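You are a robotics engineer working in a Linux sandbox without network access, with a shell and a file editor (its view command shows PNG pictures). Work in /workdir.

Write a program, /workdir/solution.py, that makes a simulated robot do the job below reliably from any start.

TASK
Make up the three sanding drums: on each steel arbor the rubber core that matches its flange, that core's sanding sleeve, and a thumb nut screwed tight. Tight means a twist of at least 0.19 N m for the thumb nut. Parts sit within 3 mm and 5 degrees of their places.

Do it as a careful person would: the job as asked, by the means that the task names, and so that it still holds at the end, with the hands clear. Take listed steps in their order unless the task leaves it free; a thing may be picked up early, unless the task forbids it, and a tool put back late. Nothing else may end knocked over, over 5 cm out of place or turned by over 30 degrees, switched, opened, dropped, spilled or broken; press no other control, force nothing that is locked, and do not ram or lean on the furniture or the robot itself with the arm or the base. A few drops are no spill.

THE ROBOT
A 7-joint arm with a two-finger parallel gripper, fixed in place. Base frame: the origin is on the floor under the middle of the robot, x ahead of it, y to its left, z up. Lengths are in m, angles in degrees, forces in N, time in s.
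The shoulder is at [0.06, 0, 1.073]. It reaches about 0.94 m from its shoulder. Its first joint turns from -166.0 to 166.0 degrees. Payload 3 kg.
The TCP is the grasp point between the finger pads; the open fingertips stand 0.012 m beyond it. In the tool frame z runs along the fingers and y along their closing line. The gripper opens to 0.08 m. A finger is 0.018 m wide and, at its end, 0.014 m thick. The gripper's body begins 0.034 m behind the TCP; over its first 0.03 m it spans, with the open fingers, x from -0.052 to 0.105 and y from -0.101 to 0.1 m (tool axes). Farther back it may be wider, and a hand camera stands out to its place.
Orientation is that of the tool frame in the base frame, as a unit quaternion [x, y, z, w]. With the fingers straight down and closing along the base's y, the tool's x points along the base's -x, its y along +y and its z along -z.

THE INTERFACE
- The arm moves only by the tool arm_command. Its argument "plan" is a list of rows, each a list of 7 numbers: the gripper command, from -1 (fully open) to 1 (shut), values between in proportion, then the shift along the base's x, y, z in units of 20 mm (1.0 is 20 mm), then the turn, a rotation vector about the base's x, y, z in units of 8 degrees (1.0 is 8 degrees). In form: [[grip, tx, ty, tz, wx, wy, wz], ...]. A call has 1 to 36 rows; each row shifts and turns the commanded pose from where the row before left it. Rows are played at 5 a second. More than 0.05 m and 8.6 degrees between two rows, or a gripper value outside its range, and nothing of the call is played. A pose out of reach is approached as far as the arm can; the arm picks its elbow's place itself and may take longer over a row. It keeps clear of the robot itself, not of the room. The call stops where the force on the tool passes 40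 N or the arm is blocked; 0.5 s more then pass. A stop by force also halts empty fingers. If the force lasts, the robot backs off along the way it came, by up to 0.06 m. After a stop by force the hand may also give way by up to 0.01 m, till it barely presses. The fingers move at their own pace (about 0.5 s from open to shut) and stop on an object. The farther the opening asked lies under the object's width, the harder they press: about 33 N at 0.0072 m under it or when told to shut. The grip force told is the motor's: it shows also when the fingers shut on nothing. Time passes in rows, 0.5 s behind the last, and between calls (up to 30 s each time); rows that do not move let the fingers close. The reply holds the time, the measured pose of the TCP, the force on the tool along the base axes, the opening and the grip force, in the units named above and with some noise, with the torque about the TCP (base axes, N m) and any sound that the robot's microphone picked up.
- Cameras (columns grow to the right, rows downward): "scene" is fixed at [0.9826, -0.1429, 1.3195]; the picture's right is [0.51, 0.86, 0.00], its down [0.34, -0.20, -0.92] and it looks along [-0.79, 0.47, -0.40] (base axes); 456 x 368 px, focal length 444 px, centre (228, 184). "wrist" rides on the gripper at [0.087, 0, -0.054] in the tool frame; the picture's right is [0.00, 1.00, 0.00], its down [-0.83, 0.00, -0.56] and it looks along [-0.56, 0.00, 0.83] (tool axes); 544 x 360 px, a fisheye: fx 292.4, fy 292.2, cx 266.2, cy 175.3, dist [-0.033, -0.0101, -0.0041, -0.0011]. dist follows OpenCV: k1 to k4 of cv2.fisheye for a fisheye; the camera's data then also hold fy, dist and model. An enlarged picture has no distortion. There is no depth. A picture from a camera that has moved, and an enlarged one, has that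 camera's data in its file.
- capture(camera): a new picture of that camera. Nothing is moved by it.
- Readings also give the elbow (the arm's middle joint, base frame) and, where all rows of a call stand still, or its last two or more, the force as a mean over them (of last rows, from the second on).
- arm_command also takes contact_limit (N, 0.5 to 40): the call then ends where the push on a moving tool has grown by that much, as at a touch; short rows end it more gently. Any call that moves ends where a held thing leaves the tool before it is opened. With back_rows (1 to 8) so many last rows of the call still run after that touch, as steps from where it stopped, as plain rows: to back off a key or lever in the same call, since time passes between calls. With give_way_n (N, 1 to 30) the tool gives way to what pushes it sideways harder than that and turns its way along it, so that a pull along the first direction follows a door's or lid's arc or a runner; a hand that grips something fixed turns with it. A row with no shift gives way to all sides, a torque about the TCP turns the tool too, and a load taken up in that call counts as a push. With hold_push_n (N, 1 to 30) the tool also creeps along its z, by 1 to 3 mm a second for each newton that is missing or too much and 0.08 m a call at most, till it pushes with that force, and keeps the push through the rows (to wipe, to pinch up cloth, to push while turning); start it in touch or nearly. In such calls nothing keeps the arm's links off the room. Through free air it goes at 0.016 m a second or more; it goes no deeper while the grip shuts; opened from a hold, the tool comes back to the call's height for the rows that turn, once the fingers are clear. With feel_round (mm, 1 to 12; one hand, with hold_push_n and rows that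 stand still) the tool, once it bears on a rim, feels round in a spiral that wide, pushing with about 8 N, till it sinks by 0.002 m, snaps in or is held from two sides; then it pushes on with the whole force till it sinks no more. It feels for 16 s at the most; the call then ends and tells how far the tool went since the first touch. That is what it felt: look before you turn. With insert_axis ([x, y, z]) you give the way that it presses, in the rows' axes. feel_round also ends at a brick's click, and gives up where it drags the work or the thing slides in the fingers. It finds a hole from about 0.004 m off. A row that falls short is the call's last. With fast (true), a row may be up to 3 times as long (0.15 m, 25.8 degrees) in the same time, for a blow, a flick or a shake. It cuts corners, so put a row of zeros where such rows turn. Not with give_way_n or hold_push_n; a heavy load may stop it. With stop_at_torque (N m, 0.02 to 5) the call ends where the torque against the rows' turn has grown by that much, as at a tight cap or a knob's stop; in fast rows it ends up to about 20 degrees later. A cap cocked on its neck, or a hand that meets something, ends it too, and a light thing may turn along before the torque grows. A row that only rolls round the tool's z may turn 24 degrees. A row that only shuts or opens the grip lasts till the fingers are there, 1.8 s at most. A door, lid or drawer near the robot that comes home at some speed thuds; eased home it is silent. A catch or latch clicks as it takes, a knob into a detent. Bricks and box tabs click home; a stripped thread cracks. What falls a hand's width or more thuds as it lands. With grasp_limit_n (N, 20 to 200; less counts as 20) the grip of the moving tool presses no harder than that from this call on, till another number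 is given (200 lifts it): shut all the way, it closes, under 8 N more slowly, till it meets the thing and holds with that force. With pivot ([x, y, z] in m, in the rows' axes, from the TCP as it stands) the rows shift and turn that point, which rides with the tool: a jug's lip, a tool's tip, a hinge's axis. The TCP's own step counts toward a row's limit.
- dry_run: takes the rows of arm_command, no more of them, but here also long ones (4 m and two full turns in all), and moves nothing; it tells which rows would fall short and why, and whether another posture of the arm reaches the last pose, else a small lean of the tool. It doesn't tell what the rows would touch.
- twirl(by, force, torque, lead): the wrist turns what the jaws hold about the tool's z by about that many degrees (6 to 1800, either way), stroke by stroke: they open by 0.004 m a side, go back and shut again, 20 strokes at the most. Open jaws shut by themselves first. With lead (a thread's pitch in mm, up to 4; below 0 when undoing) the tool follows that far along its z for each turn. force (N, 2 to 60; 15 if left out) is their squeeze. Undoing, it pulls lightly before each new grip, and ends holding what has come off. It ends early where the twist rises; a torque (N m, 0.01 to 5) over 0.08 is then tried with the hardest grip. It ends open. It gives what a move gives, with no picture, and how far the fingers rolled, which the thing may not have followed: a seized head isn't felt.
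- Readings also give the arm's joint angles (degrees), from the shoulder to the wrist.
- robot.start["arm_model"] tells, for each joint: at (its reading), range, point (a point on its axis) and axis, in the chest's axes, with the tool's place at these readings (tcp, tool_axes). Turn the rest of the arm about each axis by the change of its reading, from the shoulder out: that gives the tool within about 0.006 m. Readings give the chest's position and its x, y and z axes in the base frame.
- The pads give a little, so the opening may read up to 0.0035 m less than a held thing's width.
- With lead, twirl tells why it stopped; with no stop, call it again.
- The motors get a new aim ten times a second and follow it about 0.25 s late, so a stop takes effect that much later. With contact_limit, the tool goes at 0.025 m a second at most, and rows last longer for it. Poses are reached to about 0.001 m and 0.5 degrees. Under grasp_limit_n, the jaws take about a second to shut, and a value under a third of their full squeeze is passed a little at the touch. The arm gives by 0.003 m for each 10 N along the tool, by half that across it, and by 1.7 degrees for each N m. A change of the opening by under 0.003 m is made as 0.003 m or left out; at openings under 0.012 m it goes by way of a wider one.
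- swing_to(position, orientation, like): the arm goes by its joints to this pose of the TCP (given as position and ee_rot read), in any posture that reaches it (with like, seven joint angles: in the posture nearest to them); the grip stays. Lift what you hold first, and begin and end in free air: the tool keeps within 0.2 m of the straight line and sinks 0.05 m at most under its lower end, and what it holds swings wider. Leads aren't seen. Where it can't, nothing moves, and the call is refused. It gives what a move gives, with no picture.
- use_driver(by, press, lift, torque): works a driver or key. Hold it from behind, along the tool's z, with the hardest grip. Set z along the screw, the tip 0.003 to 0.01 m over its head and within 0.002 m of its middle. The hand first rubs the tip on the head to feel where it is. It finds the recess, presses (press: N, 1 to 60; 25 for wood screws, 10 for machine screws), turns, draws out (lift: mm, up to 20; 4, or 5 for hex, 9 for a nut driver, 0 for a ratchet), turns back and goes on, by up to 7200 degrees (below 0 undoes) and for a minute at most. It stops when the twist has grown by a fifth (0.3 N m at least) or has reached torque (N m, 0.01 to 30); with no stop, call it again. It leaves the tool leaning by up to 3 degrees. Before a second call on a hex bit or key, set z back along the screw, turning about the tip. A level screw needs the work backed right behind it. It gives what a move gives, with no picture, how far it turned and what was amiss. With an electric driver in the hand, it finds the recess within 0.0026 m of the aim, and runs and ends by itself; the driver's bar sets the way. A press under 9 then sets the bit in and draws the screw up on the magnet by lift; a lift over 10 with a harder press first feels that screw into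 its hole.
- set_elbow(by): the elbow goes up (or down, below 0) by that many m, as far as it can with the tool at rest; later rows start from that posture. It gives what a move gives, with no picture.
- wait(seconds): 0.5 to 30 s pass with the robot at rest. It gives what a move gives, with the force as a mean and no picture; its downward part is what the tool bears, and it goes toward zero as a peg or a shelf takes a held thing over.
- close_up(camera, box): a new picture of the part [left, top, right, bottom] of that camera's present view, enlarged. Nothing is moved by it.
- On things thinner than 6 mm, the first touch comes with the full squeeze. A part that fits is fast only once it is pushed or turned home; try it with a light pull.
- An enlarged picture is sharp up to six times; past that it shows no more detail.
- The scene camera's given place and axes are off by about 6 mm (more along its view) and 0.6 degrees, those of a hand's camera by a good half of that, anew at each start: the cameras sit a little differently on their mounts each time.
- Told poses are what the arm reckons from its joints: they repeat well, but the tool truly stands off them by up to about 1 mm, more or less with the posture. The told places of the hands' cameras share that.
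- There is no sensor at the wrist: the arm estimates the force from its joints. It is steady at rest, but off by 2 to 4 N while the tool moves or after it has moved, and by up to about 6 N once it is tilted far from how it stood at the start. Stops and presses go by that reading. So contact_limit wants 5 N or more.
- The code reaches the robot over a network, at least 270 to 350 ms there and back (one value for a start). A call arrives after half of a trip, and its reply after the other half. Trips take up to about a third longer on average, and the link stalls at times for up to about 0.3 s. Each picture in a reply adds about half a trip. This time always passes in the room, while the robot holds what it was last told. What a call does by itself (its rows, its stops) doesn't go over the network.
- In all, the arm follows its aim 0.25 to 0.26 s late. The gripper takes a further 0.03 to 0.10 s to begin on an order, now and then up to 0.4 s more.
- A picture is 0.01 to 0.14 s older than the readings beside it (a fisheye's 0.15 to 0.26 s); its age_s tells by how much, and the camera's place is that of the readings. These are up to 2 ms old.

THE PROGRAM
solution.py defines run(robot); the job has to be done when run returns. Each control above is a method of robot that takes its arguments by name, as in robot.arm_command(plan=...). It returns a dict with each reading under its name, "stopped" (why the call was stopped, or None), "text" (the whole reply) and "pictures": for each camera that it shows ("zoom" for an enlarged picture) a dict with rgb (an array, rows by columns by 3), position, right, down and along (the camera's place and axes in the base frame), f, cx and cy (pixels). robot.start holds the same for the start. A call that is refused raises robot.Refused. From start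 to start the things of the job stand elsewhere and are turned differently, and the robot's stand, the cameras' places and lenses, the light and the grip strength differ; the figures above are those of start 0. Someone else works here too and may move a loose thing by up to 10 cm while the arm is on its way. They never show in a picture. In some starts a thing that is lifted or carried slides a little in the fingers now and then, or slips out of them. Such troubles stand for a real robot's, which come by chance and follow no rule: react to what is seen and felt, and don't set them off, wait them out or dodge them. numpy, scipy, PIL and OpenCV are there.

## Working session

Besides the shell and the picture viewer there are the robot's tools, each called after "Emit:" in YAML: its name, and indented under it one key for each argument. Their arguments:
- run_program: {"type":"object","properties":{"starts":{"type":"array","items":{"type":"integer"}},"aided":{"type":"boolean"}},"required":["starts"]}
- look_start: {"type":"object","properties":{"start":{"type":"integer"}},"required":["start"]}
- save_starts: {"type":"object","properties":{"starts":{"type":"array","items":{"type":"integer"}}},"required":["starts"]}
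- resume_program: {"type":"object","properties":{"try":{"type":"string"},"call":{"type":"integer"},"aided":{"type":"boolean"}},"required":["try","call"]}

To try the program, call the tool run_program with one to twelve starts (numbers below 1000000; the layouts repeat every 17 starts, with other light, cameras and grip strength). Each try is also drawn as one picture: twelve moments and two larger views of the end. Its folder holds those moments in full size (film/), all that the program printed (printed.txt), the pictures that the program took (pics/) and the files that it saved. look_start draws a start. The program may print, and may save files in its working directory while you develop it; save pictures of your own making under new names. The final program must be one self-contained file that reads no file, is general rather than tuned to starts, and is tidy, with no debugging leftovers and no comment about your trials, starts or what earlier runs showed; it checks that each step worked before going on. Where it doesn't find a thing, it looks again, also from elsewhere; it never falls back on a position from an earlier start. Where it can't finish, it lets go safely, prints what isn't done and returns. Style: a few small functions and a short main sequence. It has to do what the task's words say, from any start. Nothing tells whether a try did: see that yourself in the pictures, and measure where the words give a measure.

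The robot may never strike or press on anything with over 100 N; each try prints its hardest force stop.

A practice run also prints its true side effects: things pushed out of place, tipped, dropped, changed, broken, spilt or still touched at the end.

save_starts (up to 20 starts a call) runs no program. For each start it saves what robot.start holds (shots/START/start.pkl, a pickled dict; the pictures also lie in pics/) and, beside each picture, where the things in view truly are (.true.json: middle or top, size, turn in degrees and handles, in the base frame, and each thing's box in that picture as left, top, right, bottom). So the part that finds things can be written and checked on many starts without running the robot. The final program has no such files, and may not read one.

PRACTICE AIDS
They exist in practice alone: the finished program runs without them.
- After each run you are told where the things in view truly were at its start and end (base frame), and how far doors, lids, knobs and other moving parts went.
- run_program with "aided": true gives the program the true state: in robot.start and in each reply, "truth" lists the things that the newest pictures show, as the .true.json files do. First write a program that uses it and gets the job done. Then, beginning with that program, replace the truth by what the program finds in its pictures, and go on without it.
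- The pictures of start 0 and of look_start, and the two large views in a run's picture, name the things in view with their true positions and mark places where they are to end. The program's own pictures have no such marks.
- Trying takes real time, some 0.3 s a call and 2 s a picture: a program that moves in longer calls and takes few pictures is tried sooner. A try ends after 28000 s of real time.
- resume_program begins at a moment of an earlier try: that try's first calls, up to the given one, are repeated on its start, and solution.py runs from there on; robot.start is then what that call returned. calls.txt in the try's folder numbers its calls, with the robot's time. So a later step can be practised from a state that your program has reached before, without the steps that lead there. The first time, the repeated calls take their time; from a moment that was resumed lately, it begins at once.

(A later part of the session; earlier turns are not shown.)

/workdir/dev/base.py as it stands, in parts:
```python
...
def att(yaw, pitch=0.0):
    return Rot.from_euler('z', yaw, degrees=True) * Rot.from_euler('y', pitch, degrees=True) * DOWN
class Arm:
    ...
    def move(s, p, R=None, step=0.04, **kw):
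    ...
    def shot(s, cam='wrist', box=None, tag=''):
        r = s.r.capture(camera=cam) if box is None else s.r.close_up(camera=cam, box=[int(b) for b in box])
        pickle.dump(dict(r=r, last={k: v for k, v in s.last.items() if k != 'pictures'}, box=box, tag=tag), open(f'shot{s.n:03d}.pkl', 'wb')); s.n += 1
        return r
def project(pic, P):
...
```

Emit:
run_program:
  starts: [11]
  aided: true

```text
start 11: the program crashed; ended at 4 s after 5 calls; force stops 0; side effects: none; picture: runs/003_start11/film.png
truly, at the start (base frame, m): small drum core middle [0.627, -0.049, 0.885], turned 57.0 degrees; small sanding sleeve middle [0.553, 0.014, 0.884], turned 13.0 degrees; medium drum core middle [0.576, 0.405, 0.885], turned 168.0 degrees; medium sanding sleeve middle [0.471, 0.056, 0.884], turned 170.0 degrees; large drum core middle [0.637, 0.279, 0.885], turned 124.0 degrees; large sanding sleeve middle [0.489, 0.195, 0.884], turned -178.0 degrees; thumb nut middle [0.533, 0.336, 0.868], turned 26.0 degrees; thumb nut middle [0.744, 0.327, 0.868], turned -157.0 degrees; thumb nut middle [0.538, 0.094, 0.868], turned -65.0 degrees; pencil middle [0.705, 0.08, 0.864], turned -85.0 degrees; vice jaw middle [0.434, -0.3, 0.93], slid to 0.0 (shut 0.0, open 0.08); open wax tin middle [0.75, -0.15, 0.871], turned -90.0 degrees; pine offcut middle [0.72, 0.25, 0.87], turned -80.0 degrees; vice screw bar middle [0.359, -0.3, 0.906], turned to 0.0 degrees (shut 0.0, open 200.0); sanding disc middle [0.926, 0.04, 0.99], turned to 0.0 degrees (shut 0.0, open 360.0)
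truly, at the end (base frame, m): small drum core middle [0.627, -0.049, 0.885], turned 57.0 degrees; small sanding sleeve middle [0.553, 0.014, 0.884], turned 13.0 degrees; medium drum core middle [0.576, 0.405, 0.885], turned 168.0 degrees; medium sanding sleeve middle [0.471, 0.056, 0.884], turned 170.0 degrees; large drum core middle [0.637, 0.279, 0.885], turned 124.0 degrees; large sanding sleeve middle [0.489, 0.195, 0.884], turned -178.0 degrees; thumb nut middle [0.533, 0.336, 0.868], turned 26.0 degrees; thumb nut middle [0.744, 0.327, 0.868], turned -157.0 degrees; thumb nut middle [0.538, 0.094, 0.868], turned -65.0 degrees; pencil middle [0.705, 0.08, 0.864], turned -85.0 degrees; pine offcut middle [0.72, 0.25, 0.87], turned -80.0 degrees; sanding disc middle [0.926, 0.04, 0.99], turned to 0.0 degrees (shut 0.0, open 360.0); dowel pin middle [0.82, 0.256, 0.894], turned -90.0 degrees; dowel pin middle [0.808, 0.277, 0.894], turned -90.0 degrees; dowel pin middle [0.832, 0.277, 0.894], turned -90.0 degrees; dowel tin middle [0.82, 0.27, 0.88], turned -90.0 degrees
truly, parts that move: vice jaw slides from 0 (shut) to 80 (open) mm: 0 at the start, 0 to 0 on the way, 0 at the end; vice screw bar turns from 0 (shut) to 200 (open) degrees: 0 at the start, 0 to 0 on the way, 0 at the end; sanding disc turns from 0 (shut) to 360 (open) degrees: 0 at the start, 0 to 0 on the way, 0 at the end
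2.85 times; it has an f, cx and cy of its own
{'stopped': None, '2.85 times; it has an f, cx and cy of its own': ''}
{'position': array([0.7453, 0.8372, 1.3635]), 'right': array([-0.9352,  0.3541,  0.    ]), 'down': array([ 0.163 ,  0.4305, -0.8877]), 'along': array([-0.3143, -0.8302, -0.4604]), 'f': 1245.5, 'cx': 279.3, 'cy': 524.4, 'age_s': 0.063, 'rgb': (368, 456, 3)}
move [0.65 0.12 1.15] -> [0.6497, 0.1201, 1.1496] roterr [-0.02  0.08 -0.11] t 2.3 None F [-1.9, -1.5, -0.2] w 0.0799 0.0 []
time: 2.3
position: [0.6497, 0.1201, 1.1496]
ee_rot: [-0.001, 0.985, 0.0, -0.173]
contact_force: [-1.9, -1.5, -0.2]
wrist_torque: [0.07, -0.15, -0.16]
grip_width: 0.0799
finger_force: 0.0
joint angles: [6.3, 22.6, 5.2, 73.6, 1.9, 103.3, 11.4]
elbow: [0.2549, 0.029, 1.3331]
joints allow a turn about the tool's z of: [110.0, -230.0]
chest position: [0.0001, -0.0001, 1.0729]
chest axes: [[1.0, 0.0001, -0.0001], [-0.0001, 1.0, 0.0], [0.0001, 0.0, 1.0]]
taken
4.50 times; it has an f, cx and cy of its own
{'position': array([0.5877, 0.1195, 1.2298]), 'right': array([-9.e-04,  1.e+00,  1.e-04]), 'down': array([9.688e-01, 9.000e-04, 2.480e-01]), 'along': array([ 2.480e-01,  3.000e-04, -9.688e-01]), 'f': 1317.0, 'cx': -390.1, 'cy': 425.3, 'age_s': 0.215, 'rgb': (544, 544, 3)}
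Traceback (most recent call last):
  File "solution.py", line 46, in run
    r = a.shot(box=[u[0] - 45, u[1] - 45, u[0] + 45, u[1] + 45]); print(r['text'])
  File "solution.py", line 26, in shot
    r = s.r.capture(camera=cam) if box is None else s.r.close_up(camera=cam, box=[int(b) for b in box])
                                                    ~~~~~~~~~~~~^^^^^^^^^^^^^^^^^^^^^^^^^^^^^^^^^^^^^^^
Refused: -23 is not a number from 0 to 360
```

```bash
cd /workdir; python3 - <<'E'
for f in ('dev/base.py','solution.py'):
    s=open(f).read()
    s=s.replace("box=[int(b) for b in box])","box=[int(b) for b in np.clip(box, 0, [544, 360, 544, 360] if cam == 'wrist' else [456, 368, 456, 368])])")
    open(f,'w').write(s)
E
```

```text
(no output)
```

Emit:
run_program:
  starts: [11]
  aided: true

```text
start 11: the program ran to its end; ended at 13 s after 15 calls; force stops 0; side effects: none; picture: runs/004_start11/film.png
truly, at the start (base frame, m): small drum core middle [0.627, -0.049, 0.885], turned 57.0 degrees; small sanding sleeve middle [0.553, 0.014, 0.884], turned 13.0 degrees; medium drum core middle [0.576, 0.405, 0.885], turned 168.0 degrees; medium sanding sleeve middle [0.471, 0.056, 0.884], turned 170.0 degrees; large drum core middle [0.637, 0.279, 0.885], turned 124.0 degrees; large sanding sleeve middle [0.489, 0.195, 0.884], turned -178.0 degrees; thumb nut middle [0.533, 0.336, 0.868], turned 26.0 degrees; thumb nut middle [0.744, 0.327, 0.868], turned -157.0 degrees; thumb nut middle [0.538, 0.094, 0.868], turned -65.0 degrees; pencil middle [0.705, 0.08, 0.864], turned -85.0 degrees; vice jaw middle [0.434, -0.3, 0.93], slid to 0.0 (shut 0.0, open 0.08); open wax tin middle [0.75, -0.15, 0.871], turned -90.0 degrees; pine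 offcut middle [0.72, 0.25, 0.87], turned -80.0 degrees; vice screw bar middle [0.359, -0.3, 0.906], turned to 0.0 degrees (shut 0.0, open 200.0); sanding disc middle [0.926, 0.04, 0.99], turned to 0.0 degrees (shut 0.0, open 360.0)
truly, at the end (base frame, m): small drum core middle [0.627, -0.049, 0.885], turned 57.0 degrees; small sanding sleeve middle [0.553, 0.014, 0.884], turned 13.0 degrees; medium drum core middle [0.576, 0.405, 0.885], turned 168.0 degrees; medium sanding sleeve middle [0.471, 0.056, 0.884], turned 170.0 degrees; large drum core middle [0.637, 0.279, 0.885], turned 124.0 degrees; large sanding sleeve middle [0.489, 0.195, 0.884], turned -178.0 degrees; thumb nut middle [0.533, 0.336, 0.868], turned 26.0 degrees; thumb nut middle [0.744, 0.327, 0.868], turned -157.0 degrees; thumb nut middle [0.538, 0.094, 0.868], turned -65.0 degrees; pencil middle [0.705, 0.08, 0.864], turned -85.0 degrees; pine offcut middle [0.72, 0.25, 0.87], turned -80.0 degrees; dowel pin middle [0.82, 0.256, 0.894], turned -90.0 degrees; dowel pin middle [0.808, 0.277, 0.894], turned -90.0 degrees; dowel tin middle [0.82, 0.27, 0.88], turned -90.0 degrees; dowel pin middle [0.832, 0.277, 0.894], turned -90.0 degrees; open wax tin middle [0.75, -0.15, 0.871], turned -90.0 degrees
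truly, parts that move: vice jaw slides from 0 (shut) to 80 (open) mm: 0 at the start, 0 to 0 on the way, 0 at the end; vice screw bar turns from 0 (shut) to 200 (open) degrees: 0 at the start, 0 to 0 on the way, 0 at the end; sanding disc turns from 0 (shut) to 360 (open) degrees: 0 at the start, 0 to 0 on the way, 0 at the end
2.85 times; it has an f, cx and cy of its own
{'stopped': None, '2.85 times; it has an f, cx and cy of its own': ''}
{'position': array([0.7453, 0.8372, 1.3635]), 'right': array([-0.9352,  0.3541,  0.    ]), 'down': array([ 0.163 ,  0.4305, -0.8877]), 'along': array([-0.3143, -0.8302, -0.4604]), 'f': 1245.5, 'cx': 279.3, 'cy': 524.4, 'age_s': 0.063, 'rgb': (368, 456, 3)}
move [0.65 0.12 1.15] -> [0.6507, 0.1201, 1.1512] roterr [ 0.11 -0.04 -0.02] t 2.2 None F [-1.6, -0.5, 0.0] w 0.0799 0.0 []
time: 2.2
position: [0.6507, 0.1201, 1.1512]
ee_rot: [0.0, 0.985, -0.001, -0.174]
contact_force: [-1.6, -0.5, 0.0]
wrist_torque: [-0.04, -0.1, -0.1]
grip_width: 0.0799
finger_force: 0.0
joint angles: [6.3, 23.0, 5.2, 72.9, 1.9, 103.8, 11.6]
elbow: [0.2569, 0.029, 1.3321]
joints allow a turn about the tool's z of: [110.0, -230.0]
chest position: [0.0, -0.0001, 1.0729]
chest axes: [[1.0, 0.0, -0.0001], [0.0, 1.0, 0.0], [0.0001, 0.0, 1.0]]
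taken
4.51 times; it has an f, cx and cy of its own
{'position': array([0.5884, 0.1196, 1.23  ]), 'right': array([ 1.e-03,  1.e+00, -2.e-04]), 'down': array([ 9.698e-01, -9.000e-04,  2.442e-01]), 'along': array([ 2.442e-01, -4.000e-04, -9.698e-01]), 'f': 1318.5, 'cx': -390.5, 'cy': 419.9, 'age_s': 0.199, 'rgb': (544, 544, 3)}
4.69 times; it has an f, cx and cy of its own
{'position': array([0.5883, 0.1197, 1.23  ]), 'right': array([ 1.e-03,  1.e+00, -2.e-04]), 'down': array([ 9.697e-01, -9.000e-04,  2.442e-01]), 'along': array([ 2.442e-01, -4.000e-04, -9.697e-01]), 'f': 1371.2, 'cx': -98.0, 'cy': 1052.3, 'age_s': 0.211, 'rgb': (544, 544, 3)}
4.84 times; it has an f, cx and cy of its own
{'position': array([0.5883, 0.1197, 1.23  ]), 'right': array([ 1.e-03,  1.e+00, -2.e-04]), 'down': array([ 9.698e-01, -9.000e-04,  2.442e-01]), 'along': array([ 2.442e-01, -4.000e-04, -9.698e-01]), 'f': 1416.1, 'cx': 391.3, 'cy': 877.2, 'age_s': 0.195, 'rgb': (544, 544, 3)}
{'position': array([0.5883, 0.1197, 1.2299]), 'right': array([ 1.e-03,  1.e+00, -2.e-04]), 'down': array([ 9.698e-01, -9.000e-04,  2.441e-01]), 'along': array([ 2.441e-01, -4.000e-04, -9.698e-01]), 'f': 376.9, 'cx': 263.5, 'cy': 281.6, 'age_s': 0.199, 'rgb': (544, 544, 3)}
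move [0.6 0.1 1. ] -> [0.5999, 0.0998, 0.9997] roterr [-0.34  0.11 -0.11] t 6.8 None F [0.1, 0.0, -0.3] w 0.0799 0.0 []
move [0.6 0.1 1. ] -> [0.6001, 0.0999, 0.9987] roterr [ 0.25  0.04 -0.21] t 11.5 None F [0.0, -1.5, -0.6] w 0.0799 0.1 []
```

```bash
cd /workdir; ls runs/004_start11 runs/004_start11/*/; cat runs/004_start11/calls.txt; cat > dev/mont.py <<'E'
import sys,cv2,numpy as np
out,cols=sys.argv[1],int(sys.argv[2]); fs=sys.argv[3:]
ims=[cv2.imread(f) for f in fs]
H=max(i.shape[0] for i in ims);W=max(i.shape[1] for i in ims)
rows=(len(ims)+cols-1)//cols
M=np.zeros((H*rows,W*cols,3),np.uint8)
for k,(i,f) in enumerate(zip(ims,fs)):
    i=i.copy(); cv2.putText(i,f.split('/')[-1][:-4],(4,14),0,0.5,(0,255,0),1)
    M[k//cols*H:k//cols*H+i.shape[0],k%cols*W:k%cols*W+i.shape[1]]=i
s=min(1,1700/M.shape[1],1400/M.shape[0])
if s<1: M=cv2.resize(M,None,fx=s,fy=s,interpolation=cv2.INTER_AREA)
cv2.imwrite(out,M)
E
python3 dev/mont.py /tmp/m.png 3 $(ls runs/004_start11/pics/*.png | sed -n 3,8p);python3 dev/mont.py /tmp/m2.png 3 $(ls runs/004_start11/pics/*.png | sed -n 9,14p)
```

```text
runs/004_start11:
calls.txt
film
film.png
pics
printed.txt
shot000.pkl
shot001.pkl
shot002.pkl
shot003.pkl
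shot004.pkl
shot005.pkl
shot006.pkl
shot007.pkl
shot008.pkl
shot009.pkl
shot010.pkl
shot011.pkl
solution.py

runs/004_start11/film/:
00_0s.png
01_0s.png
02_7s.png
03_7s.png
04_7s.png
05_7s.png
06_8s.png
07_8s.png
08_8s.png
09_8s.png
10_13s.png
11_13s.png

runs/004_start11/pics/:
000_scene.json
000_scene.png
000_wrist.json
000_wrist.png
001_zoom.json
001_zoom.png
003_wrist.json
003_wrist.png
004_zoom.json
004_zoom.png
005_zoom.json
005_zoom.png
006_zoom.json
006_zoom.png
007_zoom.json
007_zoom.png
010_wrist.json
010_wrist.png
011_zoom.json
011_zoom.png
012_scene.json
012_scene.png
013_zoom.json
013_zoom.png
015_wrist.json
015_wrist.png
016_zoom.json
016_zoom.png
1 0.2 s close_up
2 2.2 s arm_command
3 2.6 s capture
4 3.1 s close_up
5 3.6 s close_up
6 4.1 s close_up
7 4.7 s close_up
8 6.8 s arm_command
9 7.1 s capture
10 7.6 s close_up
11 8.2 s capture
12 8.7 s close_up
13 11.5 s arm_command
14 11.9 s capture
15 12.5 s close_up
```

View /tmp/m.png

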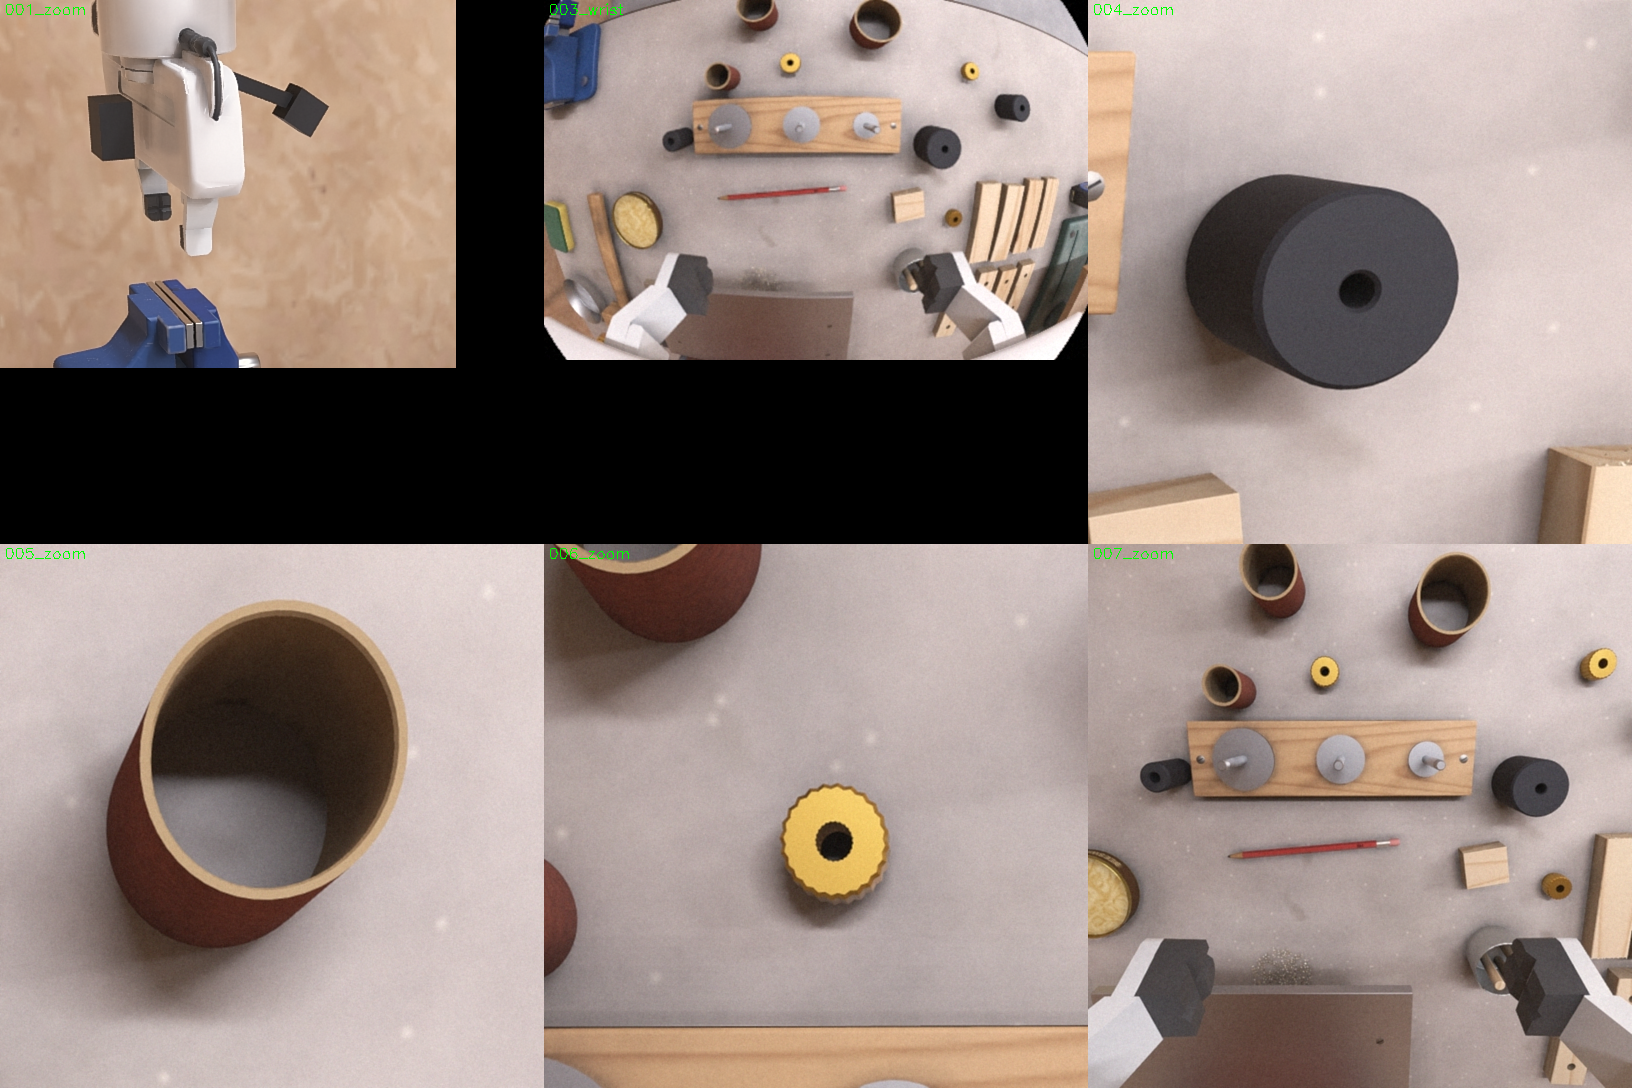

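View /tmp/m2.png

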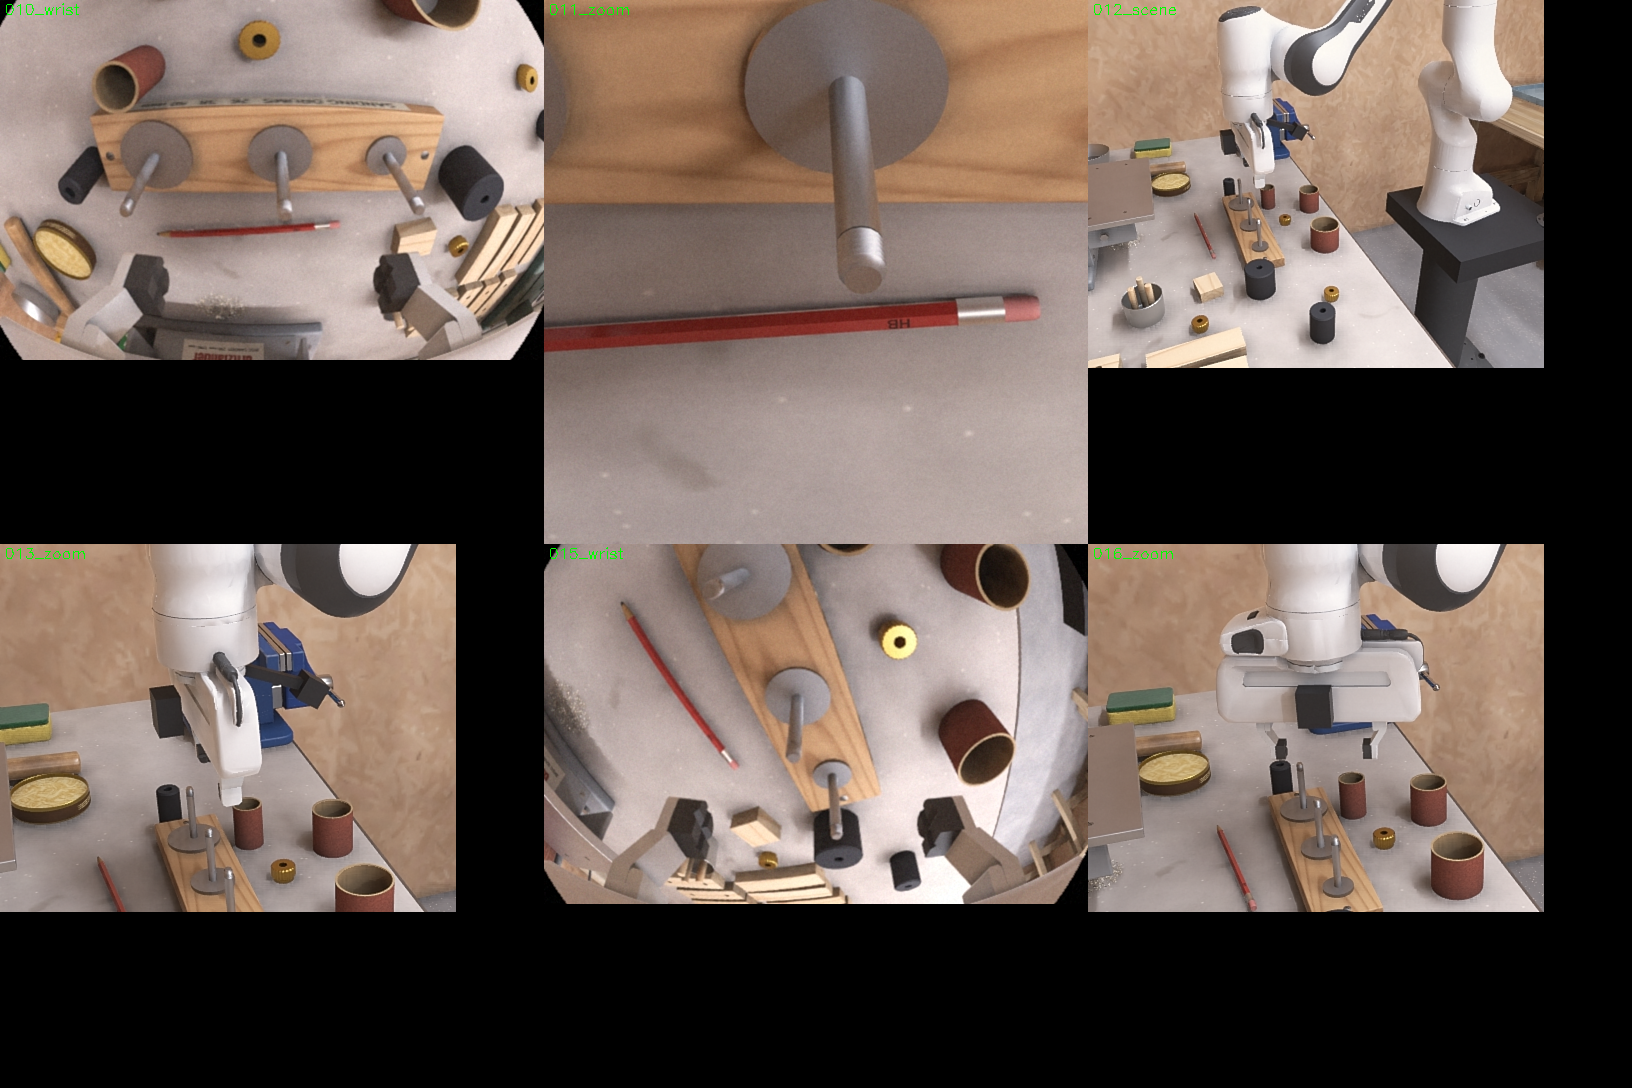

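```bash
cd /workdir; cat >> dev/base.py <<'E'
def wrist_cam(a):
    w = a.r.start['pictures']['wrist']; R0 = Rot.from_quat(a.r.start['ee_rot']); D = a.R * R0.inv()
    c = dict(w); c['position'] = a.p + D.apply(w['position'] - a.r.start['position'])
    for k in ('right', 'down', 'along'): c[k] = D.apply(w[k])
    return c
def zoom(a, P, rad, tag='', cam='wrist'):
    c = wrist_cam(a) if cam == 'wrist' else a.r.start['pictures']['scene']
    u = project(c, P); h = max(30, c['f'] * rad / np.linalg.norm(np.array(P) - c['position']))
    return a.shot(cam, [u[0] - h, u[1] - h, u[0] + h, u[1] + h], tag)
E
cat dev/base.py > solution.py; cat >> solution.py <<'E'
def run(robot):
    a = Arm(robot)
    C = np.array([0.613, 0.108, 0.883])
    A = [C + [0, -0.09, 0], C, C + [0, 0.08, 0]]
    for P in A: zoom(a, P + [0, 0, 0.025], 0.055, 'side', 'scene')
    for yaw, pitch, h in [(-90, 0, 0.15), (0, 0, 0.15), (0, 34, 0.18), (0, -25, 0.16), (90, 0, 0.15), (90, 34, 0.2), (180, 0, 0.15)]:
        R = att(yaw, pitch)
        a.move(C - R.apply([0.0, 0, h]), R)
        a.last = robot.wait(seconds=0.5)
        a.shot(tag='rack')
        for i, P in enumerate(A): zoom(a, P + [0, 0, 0.025], 0.05, f'arbor{i}')
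    a.move([0.6, 0.1, 1.05], att(90)); a.move([0.6, 0.1, 1.05], att(0))
    for t in robot.start['truth']:
        if any(k in t['name'] for k in ('core', 'sleeve', 'nut')):
            P = np.array(t['centre'])
            a.move([P[0], P[1], 1.0], att(0)); a.last = robot.wait(seconds=0.5)
            zoom(a, P, 0.045 if 'nut' not in t['name'] else 0.025, t['name'])
            a.move([P[0] + 0.087, P[1], 1.0], att(0)); a.last = robot.wait(seconds=0.5)
            zoom(a, P, 0.045 if 'nut' not in t['name'] else 0.025, t['name'])
E
```

```text
(no output)
```

Emit:
run_program:
  starts: [11]
  aided: true

```text
start 11: the program ran to its end; ended at 126 s after 101 calls; force stops 0; side effects: none; picture: runs/005_start11/film.png
truly, at the start (base frame, m): small drum core middle [0.627, -0.049, 0.885], turned 57.0 degrees; small sanding sleeve middle [0.553, 0.014, 0.884], turned 13.0 degrees; medium drum core middle [0.576, 0.405, 0.885], turned 168.0 degrees; medium sanding sleeve middle [0.471, 0.056, 0.884], turned 170.0 degrees; large drum core middle [0.637, 0.279, 0.885], turned 124.0 degrees; large sanding sleeve middle [0.489, 0.195, 0.884], turned -178.0 degrees; thumb nut middle [0.533, 0.336, 0.868], turned 26.0 degrees; thumb nut middle [0.744, 0.327, 0.868], turned -157.0 degrees; thumb nut middle [0.538, 0.094, 0.868], turned -65.0 degrees; pencil middle [0.705, 0.08, 0.864], turned -85.0 degrees; vice jaw middle [0.434, -0.3, 0.93], slid to 0.0 (shut 0.0, open 0.08); open wax tin middle [0.75, -0.15, 0.871], turned -90.0 degrees; pine offcut middle [0.72, 0.25, 0.87], turned -80.0 degrees; vice screw bar middle [0.359, -0.3, 0.906], turned to 0.0 degrees (shut 0.0, open 200.0); sanding disc middle [0.926, 0.04, 0.99], turned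 to 0.0 degrees (shut 0.0, open 360.0)
truly, at the end (base frame, m): small drum core middle [0.627, -0.049, 0.885], turned 57.0 degrees; small sanding sleeve middle [0.553, 0.014, 0.884], turned 13.0 degrees; medium drum core middle [0.576, 0.405, 0.885], turned 168.0 degrees; medium sanding sleeve middle [0.471, 0.056, 0.884], turned 170.0 degrees; large drum core middle [0.637, 0.279, 0.885], turned 124.0 degrees; large sanding sleeve middle [0.489, 0.195, 0.884], turned -178.0 degrees; thumb nut middle [0.533, 0.336, 0.868], turned 26.0 degrees; thumb nut middle [0.744, 0.327, 0.868], turned -157.0 degrees; thumb nut middle [0.538, 0.094, 0.868], turned -65.0 degrees; pencil middle [0.705, 0.08, 0.864], turned -85.0 degrees; pine offcut middle [0.72, 0.25, 0.87], turned -80.0 degrees; dowel pin middle [0.82, 0.256, 0.894], turned -90.0 degrees; dowel pin middle [0.808, 0.277, 0.894], turned -90.0 degrees; dowel tin middle [0.82, 0.27, 0.88], turned -90.0 degrees; dowel pin middle [0.832, 0.277, 0.894], turned -90.0 degrees; open wax tin middle [0.75, -0.15, 0.871], turned -90.0 degrees
truly, parts that move: vice jaw slides from 0 (shut) to 80 (open) mm: 0 at the start, 0 to 0 on the way, 0 at the end; vice screw bar turns from 0 (shut) to 200 (open) degrees: 0 at the start, 0 to 0 on the way, 0 at the end; sanding disc turns from 0 (shut) to 360 (open) degrees: 0 at the start, 0 to 0 on the way, 0 at the end
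0.5995, 0.0996, 1.0506] roterr [0.  0.  0.4] t 49.4 None F [0.4, -0.4, 0.2] w 0.0799 0.0 []
move [0.6  0.1  1.05] -> [0.5995, 0.0999, 1.0496] roterr [-0.34  0.    0.11] t 52.7 None F [-1.0, -1.1, 0.1] w 0.0799 0.1 []
move [ 0.627 -0.049  1.   ] -> [0.6269, -0.0477, 1.0002] roterr [ 0.11  0.   -0.46] t 55.1 None F [0.1, -0.4, 0.4] w 0.0799 0.1 []
move [ 0.714 -0.049  1.   ] -> [0.7139, -0.0499, 1.0004] roterr [ 0.11 -0.11  0.  ] t 59.1 None F [-0.5, -0.4, 0.2] w 0.0799 0.0 []
move [0.553 0.014 1.   ] -> [0.5533, 0.0141, 0.9996] roterr [0.11 0.11 0.11] t 63.1 None F [-0.7, -1.8, 0.4] w 0.0799 0.0 []
move [0.64  0.014 1.   ] -> [0.6407, 0.0139, 1.0003] roterr [-0.34 -0.11  0.  ] t 66.5 None F [0.5, -0.4, 0.5] w 0.0799 0.0 []
move [0.576 0.405 1.   ] -> [0.576, 0.4049, 0.9999] roterr [0.11 0.   0.23] t 71.2 None F [-0.5, -1.3, -0.5] w 0.0799 0.0 []
move [0.663 0.405 1.   ] -> [0.663, 0.4045, 1.0001] roterr [ 0.34 -0.23  0.  ] t 74.6 None F [-1.7, 1.0, 1.0] w 0.0799 0.2 []
move [0.471 0.056 1.   ] -> [0.4718, 0.0554, 1.0007] roterr [0.11 0.11 0.  ] t 80.1 None F [0.2, -1.1, 0.2] w 0.0799 0.0 []
move [0.558 0.056 1.   ] -> [0.5574, 0.0566, 1.0002] roterr [0.11 0.11 0.  ] t 84.2 None F [-1.1, -0.3, 0.1] w 0.0799 0.1 []
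move [0.637 0.279 1.   ] -> [0.6377, 0.2778, 1.0004] roterr [-0.23  0.    0.11] t 88.9 None F [-0.4, -0.2, -0.1] w 0.0799 0.0 []
move [0.724 0.279 1.   ] -> [0.7238, 0.2806, 0.9995] roterr [-0.11 -0.11  0.11] t 93.0 None F [-0.2, -0.8, 0.3] w 0.0799 0.1 []
move [0.489 0.195 1.   ] -> [0.4884, 0.1944, 0.9999] roterr [-0.23  0.11  0.  ] t 97.1 None F [-0.3, 0.2, 1.0] w 0.0799 0.1 []
move [0.576 0.195 1.   ] -> [0.5756, 0.1951, 1.001] roterr [0.23 0.   0.  ] t 100.4 None F [-1.2, 0.3, 0.2] w 0.0799 0.1 []
move [0.533 0.336 1.   ] -> [0.5329, 0.3364, 1.0005] roterr [ 0.34 -0.34 -0.34] t 103.9 None F [-0.3, -0.2, 0.3] w 0.0799 0.0 []
move [0.62  0.336 1.   ] -> [0.6203, 0.3359, 0.9994] roterr [0.   0.23 0.11] t 107.5 None F [0.5, 0.5, 1.0] w 0.0799 0.0 []
move [0.744 0.327 1.   ] -> [0.7442, 0.3271, 1.0001] roterr [ 0.   -0.34 -0.11] t 111.0 None F [-1.4, -0.1, 0.6] w 0.0799 0.1 []
move [0.831 0.327 1.   ] -> [0.7841, 0.3266, 1.0004] roterr [0. 0. 0.] t 114.9 None F [0.0, -1.1, 0.2] w 0.0799 0.0 []
move [0.538 0.094 1.   ] -> [0.5386, 0.0938, 0.9999] roterr [-0.11  0.    0.  ] t 120.2 None F [-0.2, -0.4, -0.2] w 0.0799 0.1 []
move [0.625 0.094 1.   ] -> [0.6242, 0.0941, 0.9995] roterr [ 0.   -0.34  0.  ] t 123.8 None F [-0.7, -2.0, 2.2] w 0.0799 0.0 []
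```

```bash
cd /workdir; head -12 runs/005_start11/printed.txt; python3 dev/mont.py /tmp/m.png 4 $(ls runs/005_start11/pics/*.png | sed -n '3,5p;10,22p');python3 dev/mont.py /tmp/m2.png 4 $(ls runs/005_start11/pics/*.png | sed -n '34,37p;42,49p')
```

```text
move [0.613 0.108 1.033] -> [0.6126, 0.1084, 1.0326] roterr [ 0.08 -0.24  0.  ] t 4.7 None F [-0.8, 0.0, 1.3] w 0.0799 0.0 []
move [0.613 0.108 1.033] -> [0.6126, 0.1082, 1.0328] roterr [ 0.   -0.23 -0.11] t 11.4 None F [-0.2, -1.3, -0.3] w 0.0799 0.1 []
move [0.7137 0.108  1.0322] -> [0.7099, 0.1084, 1.0319] roterr [-0.3   1.59  0.21] t 17.3 None F [-1.2, -0.2, 1.0] w 0.0799 0.1 []
move [0.5454 0.108  1.028 ] -> [0.5444, 0.1083, 1.0275] roterr [ 0.15 -0.04  0.39] t 23.4 None F [-0.2, 0.1, 0.2] w 0.0799 0.2 []
move [0.613 0.108 1.033] -> [0.613, 0.1083, 1.0326] roterr [-0.16 -0.16 -0.32] t 30.1 None F [0.0, -0.4, -0.5] w 0.0799 0.3 []
move [0.613  0.2198 1.0488] -> [0.6129, 0.2201, 1.0495] roterr [ 0.21 -0.11  0.2 ] t 35.6 None F [0.3, -0.5, -0.7] w 0.0799 0.0 []
move [0.613 0.108 1.033] -> [0.6128, 0.1085, 1.0319] roterr [-0.46  0.   -0.46] t 42.6 None F [0.6, -0.8, 0.9] w 0.0799 0.1 []
move [0.6  0.1  1.05] -> [0.5995, 0.0996, 1.0506] roterr [0.  0.  0.4] t 49.4 None F [0.4, -0.4, 0.2] w 0.0799 0.0 []
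move [0.6  0.1  1.05] -> [0.5995, 0.0999, 1.0496] roterr [-0.34  0.    0.11] t 52.7 None F [-1.0, -1.1, 0.1] w 0.0799 0.1 []
move [ 0.627 -0.049  1.   ] -> [0.6269, -0.0477, 1.0002] roterr [ 0.11  0.   -0.46] t 55.1 None F [0.1, -0.4, 0.4] w 0.0799 0.1 []
move [ 0.714 -0.049  1.   ] -> [0.7139, -0.0499, 1.0004] roterr [ 0.11 -0.11  0.  ] t 59.1 None F [-0.5, -0.4, 0.2] w 0.0799 0.0 []
move [0.553 0.014 1.   ] -> [0.5533, 0.0141, 0.9996] roterr [0.11 0.11 0.11] t 63.1 None F [-0.7, -1.8, 0.4] w 0.0799 0.0 []
```

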